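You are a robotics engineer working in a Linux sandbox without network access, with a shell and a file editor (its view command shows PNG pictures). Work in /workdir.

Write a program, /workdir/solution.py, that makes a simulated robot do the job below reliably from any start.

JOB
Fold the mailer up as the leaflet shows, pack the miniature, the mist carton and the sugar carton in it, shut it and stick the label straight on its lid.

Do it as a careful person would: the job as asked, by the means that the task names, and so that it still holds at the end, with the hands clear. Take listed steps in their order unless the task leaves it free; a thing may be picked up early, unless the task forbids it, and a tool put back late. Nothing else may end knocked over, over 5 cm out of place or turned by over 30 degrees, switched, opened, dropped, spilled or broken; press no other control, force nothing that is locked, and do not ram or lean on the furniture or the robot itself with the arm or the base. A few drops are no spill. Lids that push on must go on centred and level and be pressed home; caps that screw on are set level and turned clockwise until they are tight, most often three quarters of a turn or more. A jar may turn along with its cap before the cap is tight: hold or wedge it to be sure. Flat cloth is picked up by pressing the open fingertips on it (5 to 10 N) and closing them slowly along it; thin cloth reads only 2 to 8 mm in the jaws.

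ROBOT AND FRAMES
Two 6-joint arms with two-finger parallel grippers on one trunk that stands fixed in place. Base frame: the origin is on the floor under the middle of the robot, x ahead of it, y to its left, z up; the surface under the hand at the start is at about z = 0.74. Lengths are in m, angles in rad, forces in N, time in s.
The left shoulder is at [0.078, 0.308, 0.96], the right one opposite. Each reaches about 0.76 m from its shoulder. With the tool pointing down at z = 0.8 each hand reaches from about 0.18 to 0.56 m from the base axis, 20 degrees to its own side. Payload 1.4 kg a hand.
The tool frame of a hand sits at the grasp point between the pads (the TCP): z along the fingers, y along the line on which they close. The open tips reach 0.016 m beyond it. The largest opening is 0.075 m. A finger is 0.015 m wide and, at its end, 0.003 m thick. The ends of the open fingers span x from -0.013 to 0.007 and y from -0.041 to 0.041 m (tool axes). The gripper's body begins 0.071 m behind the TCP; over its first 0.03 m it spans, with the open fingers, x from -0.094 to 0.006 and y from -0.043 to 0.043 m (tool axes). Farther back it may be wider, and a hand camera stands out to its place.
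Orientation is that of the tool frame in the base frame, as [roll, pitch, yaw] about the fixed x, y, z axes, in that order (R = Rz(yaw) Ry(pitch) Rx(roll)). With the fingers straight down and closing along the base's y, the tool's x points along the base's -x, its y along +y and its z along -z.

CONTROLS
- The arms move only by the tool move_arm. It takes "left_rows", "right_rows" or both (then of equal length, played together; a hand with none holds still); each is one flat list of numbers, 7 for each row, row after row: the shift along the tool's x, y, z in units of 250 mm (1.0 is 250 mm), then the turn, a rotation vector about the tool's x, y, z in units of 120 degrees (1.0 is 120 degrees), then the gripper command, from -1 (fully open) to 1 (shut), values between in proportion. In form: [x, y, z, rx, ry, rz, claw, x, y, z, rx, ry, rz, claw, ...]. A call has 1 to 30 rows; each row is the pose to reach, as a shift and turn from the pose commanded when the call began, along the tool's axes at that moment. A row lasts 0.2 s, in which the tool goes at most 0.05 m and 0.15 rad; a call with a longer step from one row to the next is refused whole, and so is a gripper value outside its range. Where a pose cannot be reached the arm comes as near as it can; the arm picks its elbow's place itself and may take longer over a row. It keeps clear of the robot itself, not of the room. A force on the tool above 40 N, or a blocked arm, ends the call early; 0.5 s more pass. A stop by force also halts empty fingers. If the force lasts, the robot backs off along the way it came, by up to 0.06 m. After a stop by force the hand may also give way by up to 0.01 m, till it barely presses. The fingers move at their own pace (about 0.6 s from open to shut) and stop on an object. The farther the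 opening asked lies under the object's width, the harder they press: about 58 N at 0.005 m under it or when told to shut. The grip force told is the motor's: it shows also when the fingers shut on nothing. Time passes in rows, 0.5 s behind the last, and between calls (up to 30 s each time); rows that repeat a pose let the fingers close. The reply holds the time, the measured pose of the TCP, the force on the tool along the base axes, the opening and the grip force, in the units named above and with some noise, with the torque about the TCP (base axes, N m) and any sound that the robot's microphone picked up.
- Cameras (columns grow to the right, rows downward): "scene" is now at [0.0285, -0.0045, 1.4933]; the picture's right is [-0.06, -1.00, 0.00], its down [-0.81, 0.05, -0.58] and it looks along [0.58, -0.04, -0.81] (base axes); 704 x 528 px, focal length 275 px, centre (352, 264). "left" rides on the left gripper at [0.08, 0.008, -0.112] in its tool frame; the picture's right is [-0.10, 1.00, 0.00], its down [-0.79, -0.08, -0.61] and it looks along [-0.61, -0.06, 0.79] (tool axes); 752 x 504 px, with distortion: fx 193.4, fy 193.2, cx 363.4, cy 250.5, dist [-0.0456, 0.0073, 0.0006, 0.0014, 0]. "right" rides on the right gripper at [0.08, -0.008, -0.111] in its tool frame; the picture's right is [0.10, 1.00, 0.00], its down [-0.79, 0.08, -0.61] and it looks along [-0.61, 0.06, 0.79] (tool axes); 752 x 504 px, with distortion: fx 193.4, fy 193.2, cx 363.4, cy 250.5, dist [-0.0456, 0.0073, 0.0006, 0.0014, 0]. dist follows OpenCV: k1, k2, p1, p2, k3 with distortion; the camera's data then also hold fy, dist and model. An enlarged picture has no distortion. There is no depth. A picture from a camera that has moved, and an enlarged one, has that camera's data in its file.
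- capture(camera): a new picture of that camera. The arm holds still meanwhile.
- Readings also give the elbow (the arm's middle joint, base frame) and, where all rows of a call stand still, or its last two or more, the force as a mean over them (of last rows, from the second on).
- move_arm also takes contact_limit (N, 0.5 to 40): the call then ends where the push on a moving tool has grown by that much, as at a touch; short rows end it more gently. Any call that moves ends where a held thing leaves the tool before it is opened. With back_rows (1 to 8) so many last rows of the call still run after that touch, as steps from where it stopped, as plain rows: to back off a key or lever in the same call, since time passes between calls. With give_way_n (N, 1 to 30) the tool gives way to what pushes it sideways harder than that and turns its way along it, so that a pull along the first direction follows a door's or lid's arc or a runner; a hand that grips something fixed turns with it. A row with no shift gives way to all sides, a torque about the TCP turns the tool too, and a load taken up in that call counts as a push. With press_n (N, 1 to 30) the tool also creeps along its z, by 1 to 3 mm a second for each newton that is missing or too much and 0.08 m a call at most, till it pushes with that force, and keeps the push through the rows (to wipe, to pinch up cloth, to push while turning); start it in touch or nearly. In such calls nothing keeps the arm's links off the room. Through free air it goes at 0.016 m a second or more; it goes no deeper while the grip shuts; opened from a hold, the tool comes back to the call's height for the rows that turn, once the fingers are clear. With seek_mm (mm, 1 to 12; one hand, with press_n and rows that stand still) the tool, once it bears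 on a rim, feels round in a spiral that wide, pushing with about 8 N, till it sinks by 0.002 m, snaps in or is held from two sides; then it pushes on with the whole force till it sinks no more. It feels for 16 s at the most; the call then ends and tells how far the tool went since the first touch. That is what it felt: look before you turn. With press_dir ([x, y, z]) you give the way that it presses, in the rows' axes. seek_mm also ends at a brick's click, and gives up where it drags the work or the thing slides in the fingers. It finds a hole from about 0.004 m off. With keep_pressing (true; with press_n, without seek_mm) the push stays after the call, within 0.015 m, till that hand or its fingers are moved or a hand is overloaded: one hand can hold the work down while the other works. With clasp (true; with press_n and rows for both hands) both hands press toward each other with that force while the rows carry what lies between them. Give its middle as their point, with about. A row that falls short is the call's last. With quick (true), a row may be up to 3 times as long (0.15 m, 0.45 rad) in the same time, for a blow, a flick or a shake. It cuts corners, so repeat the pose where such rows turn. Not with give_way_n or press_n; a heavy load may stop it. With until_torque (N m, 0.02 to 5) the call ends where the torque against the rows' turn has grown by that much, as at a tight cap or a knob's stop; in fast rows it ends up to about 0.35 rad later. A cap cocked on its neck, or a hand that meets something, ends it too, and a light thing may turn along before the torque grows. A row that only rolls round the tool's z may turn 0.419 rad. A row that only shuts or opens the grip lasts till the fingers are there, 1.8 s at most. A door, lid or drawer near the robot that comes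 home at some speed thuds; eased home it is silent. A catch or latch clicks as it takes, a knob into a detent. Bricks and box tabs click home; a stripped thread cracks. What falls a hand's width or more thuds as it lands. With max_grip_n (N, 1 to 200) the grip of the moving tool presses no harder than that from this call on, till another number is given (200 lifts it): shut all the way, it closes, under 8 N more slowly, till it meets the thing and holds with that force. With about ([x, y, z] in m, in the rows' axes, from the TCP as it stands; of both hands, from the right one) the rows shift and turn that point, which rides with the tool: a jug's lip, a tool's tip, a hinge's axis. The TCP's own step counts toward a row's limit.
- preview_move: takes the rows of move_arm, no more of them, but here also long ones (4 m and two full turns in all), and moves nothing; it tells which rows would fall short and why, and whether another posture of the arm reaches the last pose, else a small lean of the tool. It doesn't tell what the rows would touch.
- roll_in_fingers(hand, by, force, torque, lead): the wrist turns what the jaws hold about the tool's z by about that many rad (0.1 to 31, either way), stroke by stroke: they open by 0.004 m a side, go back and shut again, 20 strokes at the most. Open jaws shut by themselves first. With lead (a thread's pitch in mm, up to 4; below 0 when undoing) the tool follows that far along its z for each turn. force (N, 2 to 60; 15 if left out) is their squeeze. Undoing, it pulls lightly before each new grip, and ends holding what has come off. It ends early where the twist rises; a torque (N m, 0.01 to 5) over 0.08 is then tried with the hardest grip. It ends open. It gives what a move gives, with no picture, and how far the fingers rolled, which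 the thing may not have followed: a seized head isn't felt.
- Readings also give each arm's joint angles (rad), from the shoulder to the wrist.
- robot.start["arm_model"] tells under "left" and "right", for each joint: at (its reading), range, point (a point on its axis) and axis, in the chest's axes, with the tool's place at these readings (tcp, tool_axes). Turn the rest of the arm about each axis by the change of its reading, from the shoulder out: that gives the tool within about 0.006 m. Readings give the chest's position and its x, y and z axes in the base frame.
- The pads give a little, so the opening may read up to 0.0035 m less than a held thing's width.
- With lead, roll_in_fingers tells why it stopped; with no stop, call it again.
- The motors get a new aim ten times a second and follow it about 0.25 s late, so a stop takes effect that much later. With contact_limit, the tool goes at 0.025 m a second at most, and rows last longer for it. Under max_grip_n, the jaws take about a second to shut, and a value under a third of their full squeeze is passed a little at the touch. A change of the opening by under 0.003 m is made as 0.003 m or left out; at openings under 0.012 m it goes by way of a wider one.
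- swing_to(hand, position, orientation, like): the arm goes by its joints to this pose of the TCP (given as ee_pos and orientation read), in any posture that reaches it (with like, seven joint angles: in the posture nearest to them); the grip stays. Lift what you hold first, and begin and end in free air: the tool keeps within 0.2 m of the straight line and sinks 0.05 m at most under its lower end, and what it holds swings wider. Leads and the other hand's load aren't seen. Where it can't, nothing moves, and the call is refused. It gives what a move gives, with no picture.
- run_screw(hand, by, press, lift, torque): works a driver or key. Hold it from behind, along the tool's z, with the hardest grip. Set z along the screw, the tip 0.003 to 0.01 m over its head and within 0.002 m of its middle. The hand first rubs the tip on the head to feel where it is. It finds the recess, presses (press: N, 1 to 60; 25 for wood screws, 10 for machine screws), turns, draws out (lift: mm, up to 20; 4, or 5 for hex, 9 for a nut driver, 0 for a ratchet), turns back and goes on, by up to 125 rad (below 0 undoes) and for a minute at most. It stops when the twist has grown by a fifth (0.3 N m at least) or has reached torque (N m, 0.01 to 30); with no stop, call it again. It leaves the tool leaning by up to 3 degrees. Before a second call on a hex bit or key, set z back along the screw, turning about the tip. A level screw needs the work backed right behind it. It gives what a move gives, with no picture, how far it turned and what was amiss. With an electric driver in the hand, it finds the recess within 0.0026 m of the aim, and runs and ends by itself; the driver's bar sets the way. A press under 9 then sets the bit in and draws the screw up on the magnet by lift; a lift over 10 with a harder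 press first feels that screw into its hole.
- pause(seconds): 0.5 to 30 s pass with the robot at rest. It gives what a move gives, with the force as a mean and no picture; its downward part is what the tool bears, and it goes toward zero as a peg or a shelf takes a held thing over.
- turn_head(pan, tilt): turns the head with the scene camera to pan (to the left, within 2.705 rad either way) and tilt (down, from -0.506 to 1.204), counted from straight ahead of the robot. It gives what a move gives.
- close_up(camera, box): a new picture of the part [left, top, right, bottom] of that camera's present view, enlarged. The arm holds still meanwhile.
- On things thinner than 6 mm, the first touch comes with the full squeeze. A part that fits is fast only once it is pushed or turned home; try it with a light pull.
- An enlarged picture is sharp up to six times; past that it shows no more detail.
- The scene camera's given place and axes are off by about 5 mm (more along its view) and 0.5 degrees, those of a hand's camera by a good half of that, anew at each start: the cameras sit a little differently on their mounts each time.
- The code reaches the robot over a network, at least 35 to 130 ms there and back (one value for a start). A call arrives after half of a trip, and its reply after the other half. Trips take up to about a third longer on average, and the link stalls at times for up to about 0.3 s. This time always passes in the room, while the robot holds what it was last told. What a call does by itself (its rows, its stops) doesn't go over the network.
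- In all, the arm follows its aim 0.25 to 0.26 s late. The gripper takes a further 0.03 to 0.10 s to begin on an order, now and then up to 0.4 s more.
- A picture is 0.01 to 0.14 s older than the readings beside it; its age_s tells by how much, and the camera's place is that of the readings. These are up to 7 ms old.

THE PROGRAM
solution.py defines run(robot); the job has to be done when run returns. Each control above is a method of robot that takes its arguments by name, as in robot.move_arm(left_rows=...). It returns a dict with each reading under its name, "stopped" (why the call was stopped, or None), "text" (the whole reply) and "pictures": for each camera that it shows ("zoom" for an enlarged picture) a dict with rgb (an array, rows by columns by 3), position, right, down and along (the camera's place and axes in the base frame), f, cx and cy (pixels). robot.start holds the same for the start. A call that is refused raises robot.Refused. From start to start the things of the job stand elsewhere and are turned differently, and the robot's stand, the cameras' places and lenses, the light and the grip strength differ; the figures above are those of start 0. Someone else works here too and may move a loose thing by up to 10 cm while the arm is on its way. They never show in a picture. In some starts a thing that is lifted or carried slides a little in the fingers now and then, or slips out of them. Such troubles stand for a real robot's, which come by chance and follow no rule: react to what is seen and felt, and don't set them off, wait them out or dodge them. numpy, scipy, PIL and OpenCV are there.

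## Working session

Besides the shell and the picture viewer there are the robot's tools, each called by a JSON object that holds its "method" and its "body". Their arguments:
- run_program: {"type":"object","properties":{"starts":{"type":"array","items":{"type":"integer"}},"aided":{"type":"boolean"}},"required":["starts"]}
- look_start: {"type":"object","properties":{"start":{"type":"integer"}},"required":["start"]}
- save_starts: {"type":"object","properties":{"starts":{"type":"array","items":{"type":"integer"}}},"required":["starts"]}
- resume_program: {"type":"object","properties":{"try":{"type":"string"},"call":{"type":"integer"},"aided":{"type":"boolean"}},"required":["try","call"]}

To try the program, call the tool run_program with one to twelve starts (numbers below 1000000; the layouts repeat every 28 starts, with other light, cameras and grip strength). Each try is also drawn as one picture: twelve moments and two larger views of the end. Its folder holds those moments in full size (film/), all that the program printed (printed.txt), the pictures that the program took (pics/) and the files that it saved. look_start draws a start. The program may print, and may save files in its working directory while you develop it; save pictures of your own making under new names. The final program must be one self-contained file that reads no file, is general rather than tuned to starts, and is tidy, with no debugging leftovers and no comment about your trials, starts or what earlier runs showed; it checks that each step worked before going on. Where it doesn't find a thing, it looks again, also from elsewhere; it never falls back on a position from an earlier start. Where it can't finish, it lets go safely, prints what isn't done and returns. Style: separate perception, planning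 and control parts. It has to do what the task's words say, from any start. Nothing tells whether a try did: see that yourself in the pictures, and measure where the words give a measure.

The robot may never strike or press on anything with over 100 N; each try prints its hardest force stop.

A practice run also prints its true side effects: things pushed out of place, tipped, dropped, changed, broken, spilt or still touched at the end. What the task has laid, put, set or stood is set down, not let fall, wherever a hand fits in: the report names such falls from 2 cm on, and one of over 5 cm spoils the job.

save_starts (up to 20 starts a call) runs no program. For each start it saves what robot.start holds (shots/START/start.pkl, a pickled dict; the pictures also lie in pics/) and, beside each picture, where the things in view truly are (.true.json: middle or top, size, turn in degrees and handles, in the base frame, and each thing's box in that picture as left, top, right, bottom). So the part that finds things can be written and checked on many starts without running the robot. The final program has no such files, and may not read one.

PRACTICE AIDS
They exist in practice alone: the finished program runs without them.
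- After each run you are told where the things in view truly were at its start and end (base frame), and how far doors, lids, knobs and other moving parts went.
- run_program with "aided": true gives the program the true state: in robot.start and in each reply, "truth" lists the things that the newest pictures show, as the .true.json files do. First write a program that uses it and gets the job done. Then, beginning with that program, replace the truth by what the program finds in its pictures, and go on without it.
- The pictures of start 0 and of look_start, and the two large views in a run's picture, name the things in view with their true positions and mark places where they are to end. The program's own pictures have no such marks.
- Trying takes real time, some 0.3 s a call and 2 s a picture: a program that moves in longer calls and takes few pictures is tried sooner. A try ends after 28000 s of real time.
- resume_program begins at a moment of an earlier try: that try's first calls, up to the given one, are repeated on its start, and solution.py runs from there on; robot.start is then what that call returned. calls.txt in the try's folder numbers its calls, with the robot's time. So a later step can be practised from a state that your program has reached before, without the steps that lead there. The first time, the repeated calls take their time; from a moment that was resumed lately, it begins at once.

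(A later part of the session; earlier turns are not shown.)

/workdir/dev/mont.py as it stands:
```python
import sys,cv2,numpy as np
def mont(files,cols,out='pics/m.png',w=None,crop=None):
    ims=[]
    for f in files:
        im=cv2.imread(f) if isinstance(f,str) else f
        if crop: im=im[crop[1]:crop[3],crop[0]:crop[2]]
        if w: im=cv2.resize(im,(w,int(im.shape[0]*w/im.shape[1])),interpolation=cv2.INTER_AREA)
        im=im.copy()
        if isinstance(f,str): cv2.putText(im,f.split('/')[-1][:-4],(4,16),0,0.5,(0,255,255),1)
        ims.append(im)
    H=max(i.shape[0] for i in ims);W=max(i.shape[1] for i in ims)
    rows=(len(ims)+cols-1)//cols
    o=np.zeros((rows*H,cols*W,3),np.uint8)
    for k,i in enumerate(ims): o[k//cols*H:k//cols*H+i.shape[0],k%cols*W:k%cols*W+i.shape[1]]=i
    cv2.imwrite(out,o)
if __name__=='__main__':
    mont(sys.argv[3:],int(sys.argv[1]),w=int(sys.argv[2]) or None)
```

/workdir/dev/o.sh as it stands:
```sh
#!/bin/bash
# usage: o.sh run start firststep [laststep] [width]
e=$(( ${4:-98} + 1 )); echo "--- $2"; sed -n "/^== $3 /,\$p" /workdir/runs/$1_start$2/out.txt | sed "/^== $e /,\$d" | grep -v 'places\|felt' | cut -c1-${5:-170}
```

{"method": "run_program", "body": {"starts": [0,3,7,8,9,11,12,17], "aided": true}}

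```text
start 0: the program ran to its end; ended at 1106 s after 1076 calls; force stops 0; side effects: none; picture: runs/074_start0/film.png
truly, at the start (base frame, m): mailer middle [0.472, -0.188, 0.741], turned -115.0 degrees; miniature middle [0.372, 0.128, 0.75], turned 23.0 degrees; mailer inside top [0.476, -0.19, 0.743], turned -115.0 degrees; mist carton middle [0.47, 0.213, 0.748], turned -78.0 degrees; sugar carton middle [0.559, 0.101, 0.748], turned -76.0 degrees; label middle [0.55, -0.471, 0.815], turned -84.0 degrees; mailer right front ear middle [0.354, -0.254, 0.741], turned to -0.0 degrees (shut 90.0, open 0.0); mailer right outer wall middle [0.418, -0.303, 0.741], turned to -0.0 degrees (shut 90.0, open 0.0); mailer right wall top middle [0.402, -0.336, 0.741], turned to -0.0 degrees (shut 90.0, open 0.0); mailer right inner wall middle [0.387, -0.368, 0.741], turned to -0.0 degrees (shut 90.0, open 0.0); mailer front wall middle [0.4, -0.154, 0.741], turned to 0.0 degrees (shut 90.0, open 0.0); mailer right back ear middle [0.496, -0.321, 0.741], turned to 0.0 degrees (shut 90.0, open 0.0); mailer back wall middle [0.544, -0.222, 0.741], turned to -0.0 degrees (shut 90.0, open 0.0); mailer right lid wing middle [0.569, -0.351, 0.741], turned to 0.0 degrees (shut 90.0, open 0.0); mailer left front ear middle [0.448, -0.055, 0.741], turned to -0.0 degrees (shut 90.0, open 0.0); mailer lid middle [0.615, -0.256, 0.741], turned to -0.0 degrees (shut 90.0, open 0.0)
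truly, at the end (base frame, m): mailer middle [0.362, -0.019, 0.741], turned -82.0 degrees; miniature middle [0.365, -0.022, 0.753], turned -82.0 degrees; mailer inside top [0.366, -0.019, 0.743], turned -82.0 degrees; mist carton middle [0.369, -0.018, 0.771], turned -82.0 degrees; sugar carton middle [0.371, -0.019, 0.788], turned -83.0 degrees; label middle [0.55, -0.471, 0.815], turned -84.0 degrees; label feeder middle [0.6, -0.466, 0.777], turned -84.0 degrees
truly, parts that move: mailer right front ear turns from 90 (shut) to 0 (open) degrees: -0 at the start, -27.9 to 153.1 on the way, 89.4 at the end; mailer right outer wall turns from 90 (shut) to 0 (open) degrees: -0 at the start, -0 to 90.3 on the way, 89.6 at the end; mailer right wall top turns from 90 (shut) to 0 (open) degrees: -0 at the start, -0.1 to 99.3 on the way, 81.6 at the end; mailer right inner wall turns from 90 (shut) to 0 (open) degrees: -0 at the start, -0 to 108.1 on the way, 97.8 at the end; mailer front wall turns from 90 (shut) to 0 (open) degrees: 0 at the start, 0 to 147.1 on the way, 90.5 at the end; mailer right back ear turns from 90 (shut) to 0 (open) degrees: 0 at the start, 0 to 162 on the way, 89.4 at the end; mailer back wall turns from 90 (shut) to 0 (open) degrees: -0 at the start, -0 to 91.1 on the way, 91.1 at the end; mailer right lid wing turns from 90 (shut) to 0 (open) degrees: 0 at the start, 0 to 172 on the way, 100.4 at the end
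END: shutting the lid is not done
last state 1076 t 1106.3

start 3: the program ran to its end; ended at 1091 s after 1051 calls; force stops 0; side effects: none; picture: runs/074_start3/film.png
truly, at the start (base frame, m): mailer middle [0.383, -0.1, 0.741], turned -86.0 degrees; miniature middle [0.369, 0.195, 0.75], turned 48.0 degrees; mailer inside top [0.387, -0.1, 0.743], turned -86.0 degrees; mist carton middle [0.461, 0.336, 0.748], turned 161.0 degrees; sugar carton middle [0.491, 0.13, 0.748], turned -75.0 degrees; label middle [0.389, -0.462, 0.815], turned -103.0 degrees; mailer front wall middle [0.303, -0.106, 0.741], turned to 0.0 degrees (shut 90.0, open 0.0); mailer right front ear middle [0.313, -0.216, 0.741], turned to -0.0 degrees (shut 90.0, open 0.0); mailer right outer wall middle [0.393, -0.227, 0.741], turned to -0.0 degrees (shut 90.0, open 0.0); mailer right wall top middle [0.395, -0.263, 0.741], turned to -0.0 degrees (shut 90.0, open 0.0); mailer left front ear middle [0.296, 0.004, 0.741], turned to -0.0 degrees (shut 90.0, open 0.0); mailer right inner wall middle [0.398, -0.299, 0.741], turned to -0.0 degrees (shut 90.0, open 0.0); mailer back wall middle [0.463, -0.094, 0.741], turned to -0.0 degrees (shut 90.0, open 0.0); mailer right back ear middle [0.47, -0.204, 0.741], turned to 0.0 degrees (shut 90.0, open 0.0); mailer left outer wall middle [0.373, 0.027, 0.741], turned to -0.0 degrees (shut 90.0, open 0.0); mailer left wall top middle [0.37, 0.063, 0.741], turned to -0.0 degrees (shut 90.0, open 0.0)
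truly, at the end (base frame, m): sugar carton middle [0.419, -0.008, 0.788], turned -97.0 degrees; label middle [0.41, -0.037, 0.808], turned -86.0 degrees; label feeder middle [0.438, -0.474, 0.777], turned -103.0 degrees
truly, parts that move: mailer front wall turns from 90 (shut) to 0 (open) degrees: 0 at the start, 0 to 147.1 on the way, 89.2 at the end; mailer right front ear turns from 90 (shut) to 0 (open) degrees: -0 at the start, -27.9 to 154.8 on the way, 89.4 at the end; mailer right outer wall turns from 90 (shut) to 0 (open) degrees: -0 at the start, -0 to 90.3 on the way, 89.6 at the end; mailer right wall top turns from 90 (shut) to 0 (open) degrees: -0 at the start, -0.1 to 99.2 on the way, 81.8 at the end; mailer left front ear turns from 90 (shut) to 0 (open) degrees: -0 at the start, -28 to 152.4 on the way, 89.7 at the end; mailer right inner wall turns from 90 (shut) to 0 (open) degrees: -0 at the start, -0 to 106.3 on the way, 97.5 at the end; mailer back wall turns from 90 (shut) to 0 (open) degrees: -0 at the start, -0.1 to 91.1 on the way, 91.1 at the end; mailer right back ear turns from 90 (shut) to 0 (open) degrees: 0 at the start, 0 to 162.2 on the way, 89.4 at the end
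last state 1051 t 1090.8

start 7: the program ran to its end; ended at 1158 s after 1088 calls; force stops 0; side effects: none; picture: runs/074_start7/film.png
truly, at the start (base frame, m): mailer middle [0.372, -0.094, 0.742], turned -81.0 degrees; miniature middle [0.467, 0.265, 0.75], turned 126.0 degrees; mailer inside top [0.376, -0.094, 0.743], turned -81.0 degrees; mist carton middle [0.535, 0.118, 0.748], turned -36.0 degrees; sugar carton middle [0.367, 0.403, 0.748], turned -176.0 degrees; label middle [0.418, -0.403, 0.815], turned -61.0 degrees; label feeder middle [0.462, -0.379, 0.777], turned -61.0 degrees; mailer right inner wall middle [0.403, -0.292, 0.742], turned to -0.0 degrees (shut 90.0, open 0.0); mailer right wall top middle [0.397, -0.256, 0.742], turned to -0.0 degrees (shut 90.0, open 0.0); mailer right front ear middle [0.312, -0.215, 0.742], turned to -0.0 degrees (shut 90.0, open 0.0); mailer right outer wall middle [0.392, -0.22, 0.742], turned to 0.1 degrees (shut 90.0, open 0.0); mailer right back ear middle [0.467, -0.192, 0.741], turned to 0.0 degrees (shut 90.0, open 0.0); mailer front wall middle [0.294, -0.106, 0.742], turned to -0.0 degrees (shut 90.0, open 0.0)
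truly, at the end (base frame, m): mailer middle [0.37, -0.028, 0.741], turned -80.0 degrees; miniature middle [0.371, -0.028, 0.753], turned 100.0 degrees; mist carton middle [0.371, -0.028, 0.771], turned -79.0 degrees; sugar carton middle [0.37, -0.028, 0.788], turned 101.0 degrees; label middle [0.418, -0.403, 0.815], turned -61.0 degrees; label feeder middle [0.462, -0.379, 0.777], turned -61.0 degrees
truly, parts that move: mailer right inner wall turns from 90 (shut) to 0 (open) degrees: -0 at the start, -0 to 110.4 on the way, 97.1 at the end; mailer right wall top turns from 90 (shut) to 0 (open) degrees: -0 at the start, -0.1 to 98.1 on the way, 82.3 at the end; mailer right front ear turns from 90 (shut) to 0 (open) degrees: -0 at the start, -27.9 to 155.3 on the way, 89.4 at the end; mailer right outer wall turns from 90 (shut) to 0 (open) degrees: 0.1 at the start, -0 to 90 on the way, 89.6 at the end; mailer right back ear turns from 90 (shut) to 0 (open) degrees: 0 at the start, 0 to 161.5 on the way, 89.4 at the end; mailer front wall turns from 90 (shut) to 0 (open) degrees: -0 at the start, -0 to 146.7 on the way, 90 at the end; mailer left outer wall turns from 90 (shut) to 0 (open) degrees: 0 at the start, -5.2 to 90.2 on the way, 89.6 at the end; mailer left wall top turns from 90 (shut) to 0 (open) degrees: -0 at the start, -0.2 to 98.6 on the way, 94.6 at the end
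END: shutting the lid is not done
last state 1088 t 1157.6

start 8: the program ran to its end; ended at 214 s after 208 calls; force stops 0; side effects: none; picture: runs/074_start8/film.png
truly, at the start (base frame, m): mailer middle [0.329, -0.158, 0.741], turned -113.0 degrees; miniature middle [0.333, 0.326, 0.75], turned -147.0 degrees; mailer inside top [0.333, -0.16, 0.743], turned -113.0 degrees; mist carton middle [0.526, -0.019, 0.748], turned 43.0 degrees; sugar carton middle [0.511, 0.215, 0.748], turned -66.0 degrees; label middle [0.478, -0.415, 0.815], turned -77.0 degrees; mailer front wall middle [0.256, -0.127, 0.741], turned to 0.0 degrees (shut 90.0, open 0.0); mailer back wall middle [0.403, -0.189, 0.741], turned to -0.0 degrees (shut 90.0, open 0.0); mailer left front ear middle [0.3, -0.026, 0.741], turned to -0.0 degrees (shut 90.0, open 0.0); mailer right front ear middle [0.214, -0.229, 0.741], turned to -0.0 degrees (shut 90.0, open 0.0); mailer left outer wall middle [0.379, -0.041, 0.741], turned to -0.0 degrees (shut 90.0, open 0.0); mailer right outer wall middle [0.28, -0.275, 0.741], turned to -0.0 degrees (shut 90.0, open 0.0); mailer left back ear middle [0.445, -0.087, 0.741], turned to 0.0 degrees (shut 90.0, open 0.0); mailer right back ear middle [0.358, -0.29, 0.741], turned to 0.0 degrees (shut 90.0, open 0.0); mailer left wall top middle [0.394, -0.007, 0.741], turned to -0.0 degrees (shut 90.0, open 0.0); mailer right wall top middle [0.265, -0.309, 0.741], turned to -0.0 degrees (shut 90.0, open 0.0)
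truly, at the end (base frame, m): mailer middle [0.376, -0.062, 0.742], turned -90.0 degrees; miniature middle [0.333, 0.326, 0.75], turned -147.0 degrees; mailer inside top [0.38, -0.062, 0.743], turned -90.0 degrees; mist carton middle [0.464, 0.328, 0.748], turned 33.0 degrees; sugar carton middle [0.511, 0.215, 0.748], turned -66.0 degrees; mailer left back ear middle [0.454, 0.026, 0.762], turned to 95.5 degrees (shut 90.0, open 0.0); mailer back wall middle [0.456, -0.062, 0.742], turned to -0.0 degrees (shut 90.0, open 0.0); mailer right back ear middle [0.455, -0.172, 0.742], turned to 0.0 degrees (shut 90.0, open 0.0); mailer left lid wing middle [0.533, 0.045, 0.742], turned to 0.0 degrees (shut 90.0, open 0.0); mailer lid middle [0.535, -0.062, 0.742], turned to 0.0 degrees (shut 90.0, open 0.0); mailer right lid wing middle [0.534, -0.168, 0.742], turned to 0.0 degrees (shut 90.0, open 0.0); mailer left outer wall middle [0.376, 0.065, 0.742], turned to 0.0 degrees (shut 90.0, open 0.0); mailer right outer wall middle [0.377, -0.189, 0.742], turned to 0.0 degrees (shut 90.0, open 0.0); mailer left wall top middle [0.376, 0.102, 0.742], turned to 0.1 degrees (shut 90.0, open 0.0); mailer right wall top middle [0.377, -0.226, 0.742], turned to -0.1 degrees (shut 90.0, open 0.0); mailer left inner wall middle [0.375, 0.137, 0.742], turned to -0.0 degrees (shut 90.0, open 0.0)
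truly, parts that move: mailer front wall turns from 90 (shut) to 0 (open) degrees: 0 at the start, 0 to 0 on the way, 0 at the end; mailer back wall turns from 90 (shut) to 0 (open) degrees: -0 at the start, -0 to -0 on the way, -0 at the end; mailer left front ear turns from 90 (shut) to 0 (open) degrees: -0 at the start, -0 to -0 on the way, 0 at the end; mailer right front ear turns from 90 (shut) to 0 (open) degrees: -0 at the start, -0 to -0 on the way, 0 at the end; mailer left outer wall turns from 90 (shut) to 0 (open) degrees: -0 at the start, -0 to -0 on the way, 0 at the end; mailer right outer wall turns from 90 (shut) to 0 (open) degrees: -0 at the start, -0 to -0 on the way, 0 at the end; mailer left back ear turns from 90 (shut) to 0 (open) degrees: 0 at the start, 0 to 161.8 on the way, 95.5 at the end; mailer right back ear turns from 90 (shut) to 0 (open) degrees: 0 at the start, 0 to 0 on the way, 0 at the end
END: the left hand cannot reach [0.24 0.52 1.  ]
last state 208 t 213.4

start 9: the program ran to its end; ended at 1022 s after 1000 calls; force stops 0; side effects: none; picture: runs/074_start9/film.png
truly, at the start (base frame, m): mailer middle [0.407, -0.098, 0.741], turned -96.0 degrees; miniature middle [0.366, 0.369, 0.75], turned 95.0 degrees; mailer inside top [0.411, -0.098, 0.743], turned -96.0 degrees; mist carton middle [0.528, 0.111, 0.748], turned 109.0 degrees; sugar carton middle [0.615, 0.227, 0.748], turned 146.0 degrees; label middle [0.493, -0.399, 0.815], turned -69.0 degrees; mailer front wall middle [0.327, -0.089, 0.741], turned to -0.0 degrees (shut 90.0, open 0.0); mailer right front ear middle [0.317, -0.199, 0.741], turned to -0.0 degrees (shut 90.0, open 0.0); mailer right outer wall middle [0.394, -0.224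, 0.741], turned to -0.0 degrees (shut 90.0, open 0.0); mailer left front ear middle [0.34, 0.02, 0.741], turned to -0.0 degrees (shut 90.0, open 0.0); mailer right wall top middle [0.39, -0.26, 0.741], turned to -0.0 degrees (shut 90.0, open 0.0); mailer back wall middle [0.486, -0.106, 0.741], turned to -0.0 degrees (shut 90.0, open 0.0); mailer right inner wall middle [0.386, -0.296, 0.741], turned to -0.0 degrees (shut 90.0, open 0.0); mailer right back ear middle [0.473, -0.215, 0.741], turned to 0.0 degrees (shut 90.0, open 0.0); mailer left outer wall middle [0.42, 0.029, 0.741], turned to -0.0 degrees (shut 90.0, open 0.0); mailer left wall top middle [0.424, 0.065, 0.741], turned to -0.0 degrees (shut 90.0, open 0.0)
truly, at the end (base frame, m): mailer middle [0.39, -0.052, 0.741], turned -88.0 degrees; miniature middle [0.389, -0.053, 0.753], turned 92.0 degrees; mailer inside top [0.394, -0.052, 0.743], turned -88.0 degrees; mist carton middle [0.389, -0.054, 0.771], turned 92.0 degrees; sugar carton middle [0.389, -0.048, 0.788], turned 92.0 degrees; label middle [0.493, -0.399, 0.815], turned -69.0 degrees; label feeder middle [0.54, -0.381, 0.777], turned -69.0 degrees; mailer right lid wing middle [0.414, -0.137, 0.851], turned to 80.7 degrees (shut 90.0, open 0.0); mailer right wall top middle [0.394, -0.142, 0.809], turned to 82.1 degrees (shut 90.0, open 0.0)
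truly, parts that move: mailer front wall turns from 90 (shut) to 0 (open) degrees: -0 at the start, -0 to 147.1 on the way, 90.5 at the end; mailer right front ear turns from 90 (shut) to 0 (open) degrees: -0 at the start, -27.9 to 153.1 on the way, 89.4 at the end; mailer right outer wall turns from 90 (shut) to 0 (open) degrees: -0 at the start, -0 to 90.3 on the way, 89.6 at the end; mailer left front ear turns from 90 (shut) to 0 (open) degrees: -0 at the start, -28 to 152.6 on the way, 89.5 at the end; mailer right wall top turns from 90 (shut) to 0 (open) degrees: -0 at the start, -0.1 to 99.2 on the way, 82.1 at the end; mailer back wall turns from 90 (shut) to 0 (open) degrees: -0 at the start, -0 to 91.8 on the way, 91.1 at the end; mailer right inner wall turns from 90 (shut) to 0 (open) degrees: -0 at the start, -0 to 110.1 on the way, 97.2 at the end; mailer right back ear turns from 90 (shut) to 0 (open) degrees: 0 at the start, 0 to 165.6 on the way, 89.4 at the end
END: shutting the lid is not done
last state 1000 t 1021.8

start 11: the program ran to its end; ended at 1239 s after 1133 calls; force stops 0; side effects: none; picture: runs/074_start11/film.png
truly, at the start (base frame, m): mailer middle [0.357, -0.059, 0.741], turned 57.0 degrees; miniature middle [0.247, 0.242, 0.75], turned 112.0 degrees; mailer inside top [0.354, -0.057, 0.743], turned 57.0 degrees; mist carton middle [0.348, 0.162, 0.748], turned -57.0 degrees; sugar carton middle [0.371, 0.279, 0.748], turned -129.0 degrees; label middle [0.27, -0.424, 0.815], turned -57.0 degrees; mailer right lid wing middle [0.283, 0.116, 0.741], turned to 0.0 degrees (shut 90.0, open 0.0); mailer right back ear middle [0.352, 0.076, 0.741], turned to 0.0 degrees (shut 90.0, open 0.0); mailer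 lid middle [0.224, 0.027, 0.741], turned to -0.0 degrees (shut 90.0, open 0.0); mailer right outer wall middle [0.426, 0.047, 0.741], turned to -0.0 degrees (shut 90.0, open 0.0); mailer right wall top middle [0.447, 0.078, 0.741], turned to -0.0 degrees (shut 90.0, open 0.0); mailer back wall middle [0.29, -0.015, 0.741], turned to -0.0 degrees (shut 90.0, open 0.0); mailer tuck flap middle [0.162, 0.068, 0.741], turned to -0.0 degrees (shut 90.0, open 0.0); mailer right inner wall middle [0.466, 0.108, 0.741], turned to -0.0 degrees (shut 90.0, open 0.0); mailer left back ear middle [0.231, -0.109, 0.741], turned to 0.0 degrees (shut 90.0, open 0.0); mailer left outer wall middle [0.288, -0.166, 0.741], turned to -0.0 degrees (shut 90.0, open 0.0)
truly, at the end (base frame, m): sugar carton middle [0.411, -0.027, 0.788], turned 94.0 degrees; label middle [0.413, -0.031, 0.808], turned -85.0 degrees; label feeder middle [0.312, -0.396, 0.777], turned -57.0 degrees
truly, parts that move: mailer right lid wing turns from 90 (shut) to 0 (open) degrees: 0 at the start, -0.5 to 172 on the way, 100.5 at the end; mailer right back ear turns from 90 (shut) to 0 (open) degrees: 0 at the start, 0 to 163.3 on the way, 89.4 at the end; mailer lid turns from 90 (shut) to 0 (open) degrees: -0 at the start, -47.9 to 91.5 on the way, 91.5 at the end; mailer right outer wall turns from 90 (shut) to 0 (open) degrees: -0 at the start, -0 to 90.3 on the way, 89.6 at the end; mailer right wall top turns from 90 (shut) to 0 (open) degrees: -0 at the start, -0.1 to 99.2 on the way, 82.1 at the end; mailer back wall turns from 90 (shut) to 0 (open) degrees: -0 at the start, -0 to 91.1 on the way, 91.1 at the end; mailer tuck flap turns from 90 (shut) to 0 (open) degrees: -0 at the start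, -3.5 to 114.8 on the way, 88.1 at the end; mailer right inner wall turns from 90 (shut) to 0 (open) degrees: -0 at the start, -0 to 110.2 on the way, 97.2 at the end
last state 1133 t 1238.6

start 12: the program ran to its end; ended at 1177 s after 1097 calls; force stops 0; side effects: none; picture: runs/074_start12/film.png
truly, at the start (base frame, m): mailer middle [0.431, -0.013, 0.741], turned -156.0 degrees; miniature middle [0.331, 0.285, 0.75], turned 52.0 degrees; mailer inside top [0.432, -0.017, 0.743], turned -156.0 degrees; mist carton middle [0.57, 0.229, 0.748], turned -79.0 degrees; sugar carton middle [0.447, 0.347, 0.748], turned 77.0 degrees; label middle [0.321, -0.432, 0.815], turned -67.0 degrees; mailer right outer wall middle [0.315, -0.064, 0.741], turned to -0.0 degrees (shut 90.0, open 0.0); mailer right wall top middle [0.281, -0.079, 0.741], turned to -0.0 degrees (shut 90.0, open 0.0); mailer right back ear middle [0.362, -0.129, 0.741], turned to 0.0 degrees (shut 90.0, open 0.0); mailer right inner wall middle [0.248, -0.094, 0.741], turned to -0.0 degrees (shut 90.0, open 0.0); mailer right front ear middle [0.298, 0.014, 0.741], turned to -0.0 degrees (shut 90.0, open 0.0); mailer right lid wing middle [0.397, -0.2, 0.741], turned to 0.0 degrees (shut 90.0, open 0.0); mailer back wall middle [0.463, -0.087, 0.741], turned to -0.0 degrees (shut 90.0, open 0.0); mailer front wall middle [0.399, 0.06, 0.741], turned to -0.0 degrees (shut 90.0, open 0.0); mailer lid middle [0.495, -0.158, 0.741], turned to -0.0 degrees (shut 90.0, open 0.0); mailer tuck flap middle [0.525, -0.227, 0.741], turned to -0.0 degrees (shut 90.0, open 0.0)
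truly, at the end (base frame, m): mailer middle [0.421, -0.067, 0.741], turned -88.0 degrees; sugar carton middle [0.419, -0.064, 0.788], turned 91.0 degrees; label middle [0.417, -0.062, 0.808], turned -87.0 degrees; label feeder middle [0.367, -0.412, 0.777], turned -67.0 degrees; mailer right wall top middle [0.425, -0.157, 0.809], turned to 83.1 degrees (shut 90.0, open 0.0)
truly, parts that move: mailer right outer wall turns from 90 (shut) to 0 (open) degrees: -0 at the start, -0 to 90 on the way, 89.6 at the end; mailer right wall top turns from 90 (shut) to 0 (open) degrees: -0 at the start, -0.1 to 98.1 on the way, 83.1 at the end; mailer right back ear turns from 90 (shut) to 0 (open) degrees: 0 at the start, 0 to 163.2 on the way, 89.4 at the end; mailer right inner wall turns from 90 (shut) to 0 (open) degrees: -0 at the start, -0 to 110 on the way, 96.2 at the end; mailer right front ear turns from 90 (shut) to 0 (open) degrees: -0 at the start, -19.3 to 153.7 on the way, 89.4 at the end; mailer right lid wing turns from 90 (shut) to 0 (open) degrees: 0 at the start, 0 to 172 on the way, 100.8 at the end; mailer back wall turns from 90 (shut) to 0 (open) degrees: -0 at the start, -0 to 91.2 on the way, 91.1 at the end; mailer front wall turns from 90 (shut) to 0 (open) degrees: -0 at the start, -0 to 143.4 on the way, 89.2 at the end
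last state 1097 t 1176.5

start 17: the program ran to its end; ended at 72 s after 66 calls; force stops 0; side effects: none; picture: runs/074_start17/film.png
truly, at the start (base frame, m): mailer middle [0.29, -0.065, 0.741], turned -95.0 degrees; miniature middle [0.416, 0.206, 0.75], turned -114.0 degrees; mailer inside top [0.294, -0.065, 0.743], turned -95.0 degrees; mist carton middle [0.286, 0.259, 0.748], turned -9.0 degrees; sugar carton middle [0.22, 0.12, 0.748], turned 94.0 degrees; label middle [0.299, -0.44, 0.815], turned -81.0 degrees; mailer left inner wall middle [0.307, 0.134, 0.741], turned to -0.0 degrees (shut 90.0, open 0.0); mailer left wall top middle [0.304, 0.099, 0.741], turned to -0.0 degrees (shut 90.0, open 0.0); mailer left outer wall middle [0.301, 0.062, 0.741], turned to -0.0 degrees (shut 90.0, open 0.0); mailer left back ear middle [0.378, 0.038, 0.741], turned to 0.0 degrees (shut 90.0, open 0.0); mailer left lid wing middle [0.456, 0.028, 0.741], turned to 0.0 degrees (shut 90.0, open 0.0); mailer left front ear middle [0.222, 0.052, 0.741], turned to -0.0 degrees (shut 90.0, open 0.0); mailer right outer wall middle [0.279, -0.191, 0.741], turned to -0.0 degrees (shut 90.0, open 0.0); mailer right back ear middle [0.359, -0.181, 0.741], turned to 0.0 degrees (shut 90.0, open 0.0); mailer right wall top middle [0.276, -0.228, 0.741], turned to -0.0 degrees (shut 90.0, open 0.0); mailer right front ear middle [0.203, -0.168, 0.741], turned to -0.0 degrees (shut 90.0, open 0.0)
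truly, at the end (base frame, m): mailer middle [0.29, -0.065, 0.741], turned -95.0 degrees; miniature middle [0.416, 0.206, 0.75], turned -114.0 degrees; mailer inside top [0.294, -0.065, 0.743], turned -95.0 degrees; mist carton middle [0.286, 0.259, 0.748], turned -9.0 degrees; sugar carton middle [0.22, 0.12, 0.748], turned 94.0 degrees; label middle [0.299, -0.44, 0.815], turned -81.0 degrees; label feeder middle [0.348, -0.432, 0.777], turned -81.0 degrees; mailer right inner wall middle [0.273, -0.264, 0.741], turned to -0.0 degrees (shut 90.0, open 0.0); mailer right wall top middle [0.276, -0.228, 0.741], turned to -0.0 degrees (shut 90.0, open 0.0); mailer right outer wall middle [0.279, -0.191, 0.741], turned to -0.0 degrees (shut 90.0, open 0.0); mailer right front ear middle [0.203, -0.168, 0.741], turned to -0.0 degrees (shut 90.0, open 0.0); mailer right back ear middle [0.359, -0.181, 0.741], turned to 0.0 degrees (shut 90.0, open 0.0)
truly, parts that move: mailer left inner wall turns from 90 (shut) to 0 (open) degrees: -0 at the start, -0 to -0 on the way, -0 at the end; mailer left wall top turns from 90 (shut) to 0 (open) degrees: -0 at the start, -0 to -0 on the way, -0 at the end; mailer left outer wall turns from 90 (shut) to 0 (open) degrees: -0 at the start, -0 to -0 on the way, -0 at the end; mailer left back ear turns from 90 (shut) to 0 (open) degrees: 0 at the start, 0 to 0 on the way, 0 at the end; mailer left lid wing turns from 90 (shut) to 0 (open) degrees: 0 at the start, 0 to 0 on the way, 0 at the end; mailer left front ear turns from 90 (shut) to 0 (open) degrees: -0 at the start, -0 to -0 on the way, -0 at the end; mailer right outer wall turns from 90 (shut) to 0 (open) degrees: -0 at the start, -0 to -0 on the way, -0 at the end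; mailer right back ear turns from 90 (shut) to 0 (open) degrees: 0 at the start, 0 to 0 on the way, 0 at the end
END: the left back ear is not done
last state 66 t 69.2
```

```bash
cd /workdir; for s in 0 7 9 3 11 12; do dev/o.sh 074 $s 13 14; done; dev/o.sh 074 8 1 2; cat runs/074_start17/out.txt | cut -c1-250
```

```text
--- 0
== 13 shutting the lid state967 t=1023
#977 drawn 6/6 to [ 0.403 -0.02 ] -80
 982 park |1,-5,-1
 985 obs |1,-5,-1
 997 obs tL=95 iL=84 
   lag/extra  -5/-0.4 4/0.3 -4/-0.1 2/0.2 -1/-0.2 -0/-0.4 1/-0.4 5/0.5 0/0.4 8/3.0 -3/-0.6
 1024 tucked R(e 4,9,-4 L -0,2,-3 w73) Lid=24 Fl=67 wL=104 
 1027 astride R(e 1,22,15 L -0,-3,3 w46) Lid=29 Fl=60 |-1,-2,-2
#1031 STOP stopped in row 1 (right hand): the held thing left the tool; the commanded pose is now the measured one
   lag/extra  8/-1.0 10/-1.0 10/-1.0 22/2.4 20/4.0 21/4.0
 1042 68 R(e -2,21,7 L -1,-6,-7 w62) Fl=52 |-2,-3,-3
   lag/extra  14/1.0 13/1.7 13/2.2 10/1.4 9/0.4 9/-0.7 10/-1.0 9/-1.0 9/-1.0
 1067 home R(e 0,19,1 L -0,-3,-19 w68) Lid=24 Fl=82 wL=100 |-4,-19,-3
 1070 park Lid=21 Fl=66 |-4,-35,-3
 1073 park |-4,-36,-3
 1076 obs |-3,-36,-2
END: shutting the lid is not done
last state 1076 t 1106.3
--- 7
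== 13 shutting the lid state957 t=1063
#967 drawn 6/6 to [ 0.403 -0.04 ] -80
 987 obs tL=95 iL=84 
   lag/extra  -5/-0.5 4/0.0 11/1.1 5/1.5 5/2.2 5/2.9 5/3.4 8/2.4 8/1.5 8/0.5 3/-1.0 25/-0.1 20/0.0 19/0.1 23/-0.0 23/-0.2 23/-0.4 31/0.6 30/0.9 30/1.0 36/1.9 35/2.2 35/2.
 1038 tucked R(e -1,44,31 L -1,0,-7 w72) Lid=-8 Fl=68 
 1041 astride R(e -2,34,32 L -1,-1,-2 w46) Lid=19 Fl=56 wL=104 
   lag/extra  11/-1.0 11/-1.0 11/-1.0 24/2.9 19/4.0 20/4.0
 1054 68 R(e -1,21,6 L -1,-7,-7 w63) Lid=28 Fl=53 |0,-4,-2
   lag/extra  19/0.9 17/1.5 17/2.1 15/2.5 15/2.7 15/2.9 15/2.8 15/2.5 14/2.2
 1079 home R(e -1,29,3 L -0,-4,-18 w68) Fl=68 wL=101 |-0,-8,-2
 1082 park Lid=17 Fl=66 |3,-35,-3
 1085 park |3,-35,-3
 1088 obs |8,-32,0
END: shutting the lid is not done
last state 1088 t 1157.6
--- 9
== 13 shutting the lid state887 t=947
 899 obs tL=95 iL=84 
   lag/extra  -5/-0.4 3/0.3 7/1.0 1/1.1 8/1.7 7/2.3 6/2.9 8/2.0 8/0.6 8/-0.8 4/-1.0 27/-0.0 17/-0.1 16/-0.4 23/-0.3 23/-0.4 23/-0.4 31/-0.2 31/-0.3 31/-0.3 36/0.2 36/0.5 
 950 tucked R(e -4,43,31 L -1,0,-6 w73) Lid=-9 Fl=68 
 953 astride R(e -4,28,27 L -1,-0,-3 w46) Lid=23 Fl=56 wL=105 
   lag/extra  12/-1.0 11/-1.0 11/-1.0 22/3.1 20/4.0 21/4.0
 966 68 R(e -4,22,7 L -1,-6,-9 w64) Lid=30 Fl=48 
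   lag/extra  21/1.0 19/2.0 19/2.9 17/3.3 17/3.7 17/3.9 17/4.0 16/4.0 16/4.0
 991 home R(e -4,29,3 L -0,-4,-19 w68) Fl=67 wL=101 |-1,-5,-1
 994 park Lid=18 |4,-37,-1
 997 park |4,-37,-1
 1000 obs wR=81 |23,-25,2
END: shutting the lid is not done
last state 1000 t 1021.8
--- 3
== 13 shutting the lid state928 t=967
   lag/extra  -4/-0.3 3/0.3 -3/0.0 1/0.2 -3/-0.9 -1/-1.0 3/-0.9 4/-0.4 5/0.2 1/-0.2
 965 tucked R(e 3,5,1 L -1,5,-3 w73) Lid=62 Fl=115 
 968 astride R(e 3,11,7 L -1,1,1 w46) Lid=53 iL=96 |1,7,4
   lag/extra  2/-1.0 12/1.4 6/3.3 0/4.0 -34/-0.8
 979 68 R(e 10,-27,-21 L 0,-2,-3 w65) Lid=92 Fl=88 |1,7,4
   lag/extra  -23/-1.0 -13/-1.0 -6/-0.0
 992 home R(e 11,-20,-6 L -0,3,-26 w68) |1,8,4
 995 park |0,11,4
 998 park |0,11,4
 1001 obs |0,11,4
== 14 the label state1001 t=1026
 1048 park |2,-3,-1
 1051 obs |2,-3,-1
last state 1051 t 1090.8
--- 11
== 13 shutting the lid state992 t=1093
#1002 drawn 9/9 to [ 0.403 -0.02 ] -90
   lag/extra  -4/-0.3 3/0.2 -3/-0.2 2/0.1 -1/-0.5 0/-0.5 5/0.1 2/0.1 3/0.2 2/0.1 2/-0.1
 1047 tucked R(e 2,5,2 L -0,5,-2 w73) Lid=63 Fl=115 
 1050 astride R(e 3,11,7 L -1,1,1 w46) Lid=53 |2,7,4
   lag/extra  2/-1.0 13/1.7 8/3.7 -1/4.0 -33/-0.5
 1061 68 R(e 10,-27,-19 L 0,-1,-4 w65) Lid=91 Fl=89 |2,7,4
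   lag/extra  -23/-1.0 -13/-1.0 -5/0.2
 1074 home R(e 11,-21,-4 L -0,3,-27 w68) |2,8,4
 1077 park |1,11,4
 1080 park |1,11,4
 1083 obs |1,11,4
== 14 the label state1083 t=1173
last state 1133 t 1238.6
--- 12
== 13 shutting the lid state937 t=1006
 949 obs tL=95 iL=84 
   lag/extra  -5/-0.4 4/0.4 -5/-0.2 -1/-0.5 -2/-1.0 -1/-1.0 6/-0.2 2/-0.3 2/-0.3 4/0.3 6/1.9 -2/0.8
 978 tucked R(e 4,3,-2 L -1,5,-6 w72) Lid=50 Fl=115 wL=112 
#980 STOP stopped in row 4 (right hand): the held thing left the tool; the commanded pose is now the measured one
 983 astride R(e 4,9,6 L -1,4,-4 w46) |0,4,-0
   lag/extra  6/0.7 6/1.4 6/1.9 10/3.2 9/4.0 12/4.0
 996 68 R(e 1,12,4 L -1,-5,-10 w65) Lid=53 Fl=109 |0,4,-0
   lag/extra  -18/-1.0 -11/-1.0 -4/-0.9
 1009 home R(e 11,-10,-6 L -0,1,-24 w68) Lid=92 Fl=88 |7,-12,-3
 1012 park wL=102 |7,-12,-3
 1015 park |7,-12,-3
 1018 obs |7,-12,-3
== 14 the label state1018 t=1072
#1036 slid 6/6 to [ 0.428 -0.04 ] -90
 1037 park |3,15,0
 1042 park |3,15,0
 1045 obs |3,15,0
 1094 park |29,-11,2
 1097 obs |29,-11,2
last state 1097 t 1176.5
--- 8
#33 calibrated left [1.1, 0.4, 0.4, 0.3, 0.3, 0.6, 1.0]
#59 calibrated right [0.4, 0.3, 0.2, 0.4, 0.5, 0.6, 0.6, 0.2]
== 0 the left back ear state60 t=69
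#60 places 292,-58,-95:0.6 415,-100,-90:0.0 415,-100,-90:0.0 390,-100,-80:0.0 390,-100,-80:0.0 390,-100,-80:0.1 365,40,-90:0.3 365,40,-90:0.1 365,40,-90:0.1 365,40,-90:0.1 365,40,-90:0.5 365,40,-90:0.1 403,-20,-90:0.0 403,-20,-90:0.0 403,-20,-90:0.0
the left back ear: left hand would fall short: row 18, 19, 20 (row 18: the arm would meet the robot's body; short by 0.009 m and 0.017 rad; no clear posture reaches the last pose from here; it does with the tool turned by [0.052, 0.471, -0.244] rad a
== 0 the left back ear state63 t=69
#63 places 292,-58,-95:0.6 415,-100,-90:0.0 415,-100,-90:0.0 390,-100,-80:0.0 390,-100,-80:0.0 390,-100,-80:0.1 365,40,-90:0.3 365,40,-90:0.1 365,40,-90:0.1 365,40,-90:0.1 365,40,-90:0.5 365,40,-90:0.1 403,-20,-90:0.0 403,-20,-90:0.0 403,-20,-90:0.0
the left back ear: left hand would fall short: row 18, 19, 20 (row 18: the arm would meet the robot's body; short by 0.009 m and 0.017 rad; no clear posture reaches the last pose from here; it does with the tool turned by [0.052, 0.471, -0.244] rad a
END: the left back ear is not done
last state 66 t 69.2
```

View /workdir/runs/074_start3/film.png

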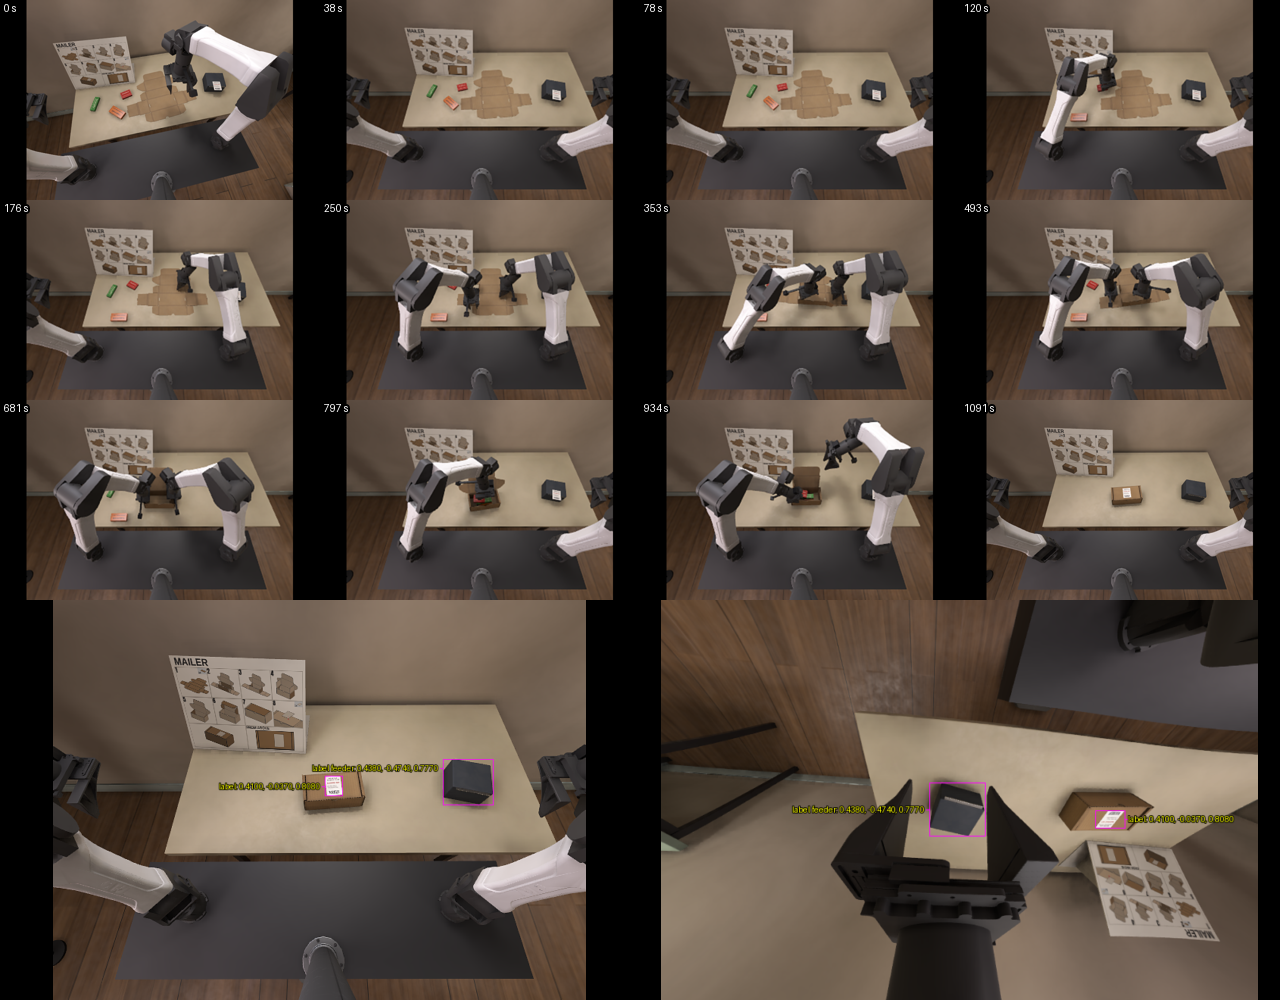

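```bash
cd /workdir && cat dev/see.py dev/off.py | head -60; python3 dev/see.py 074_start7 987 1038 1041 1054
```

```text
# usage: see.py run n1 n2 ... [crop=x0,y0,x1,y1] [scale=s]  -> pics/m.png of logged shots
exec(open('/workdir/dev/off.py').read())
opt=dict(a.split('=') for a in sys.argv[1:] if '=' in a); args=[a for a in sys.argv[1:] if '=' not in a]
ims=[]
for a in args:
    if '_' in a: Lg=log(a); continue
    e=min(Lg,key=lambda e:abs(e['n']-int(a))); im=bgr(unpack_view(e['view']))
    if 'crop' in opt: x0,y0,x1,y1=map(int,opt['crop'].split(',')); im=im[y0:y1,x0:x1]
    s=float(opt.get('scale',1)); im=cv2.resize(im,None,fx=s,fy=s,interpolation=cv2.INTER_AREA if s<1 else cv2.INTER_CUBIC)
    cv2.putText(im,f"{e['n']} {e['tag']}",(4,14),0,0.5,(0,0,255),1,cv2.LINE_AA); ims.append(im)
c=int(opt.get('cols',2)); ims=[cv2.resize(i,ims[0].shape[1::-1]) for i in ims]
while len(ims)%c and len(ims)>c: ims.append(0*ims[0])
os.makedirs('/workdir/pics',exist_ok=True); cv2.imwrite('/workdir/pics/m.png',np.vstack([np.hstack(ims[i:i+c]) for i in range(0,len(ims),c)])); print(ims[0].shape)
import sys,os,glob,json,time
for f in sorted(glob.glob('/workdir/src/*.py'))+['/workdir/dev/dbg.py']: exec(compile(open(f).read(),f,'exec'))
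sys.path.insert(0,'/workdir/dev')
from mont import mont
def lastrun(): return sorted(glob.glob('/workdir/runs/*'))[-1]
def bgr(v): return cv2.cvtColor(v.rgb,cv2.COLOR_RGB2BGR)
def loadview(png):
    j=json.load(open(png[:-4]+'.json')); j['rgb']=cv2.cvtColor(cv2.imread(png),cv2.COLOR_BGR2RGB); return View(j)
def truth(i):
    T={}
    for c in ['scene','right','left']:
        for t in json.load(open(f'/workdir/shots/{i}/pics/000_{c}.true.json'))['things']: T[t['name']]=t
    return T
def dots(im,uv,col=(0,0,255),r=1):
    for u in np.atleast_2d(uv):
        if np.abs(u).max()<3000: cv2.circle(im,tuple(np.round(u*8).astype(int)),r*8,col,-1,cv2.LINE_AA,3)
def survey(s):
    D=pickle.load(open(f'/workdir/runs/062_start{s}/survey.pkl','rb')); D['v']={k:View(p) for k,p in D['pics'].items()}
    E=Frame(*D['eye'])
    for k,v in D['v'].items():
        if v.dist is None: v.frame=E@v.frame
    D['B']=Frame(*D['blank']); return D
SV=(0,4,6,11,13,15,16)
def unpack_view(d): return View({**d,'rgb':cv2.imdecode(np.frombuffer(d['png'],np.uint8),1)})
def log(run): return pickle.load(open(glob.glob(f'/workdir/runs/{run}*/log.pkl')[0],'rb'))
class Still:
    Refused=Exception
    def __init__(s,start): s.start=start
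def job(run,n):
    st=pickle.load(open(glob.glob(f'/workdir/runs/{run}/state{n}.pkl')[0],'rb')); j=Dev(Still(st['reply']))
    j.rig.__dict__.update(thaw(st['rig'])); j.__dict__.update(thaw(st['job'])); j.hands=[Hand(j,h) for h in HANDS]; j.L,j.R=j.hands; return j
def log(run): return [e for f in sorted(glob.glob(f'/workdir/runs/{run}/log*.pkl')) for e in pickle.load(open(f,'rb'))]
(528, 704, 3)
```

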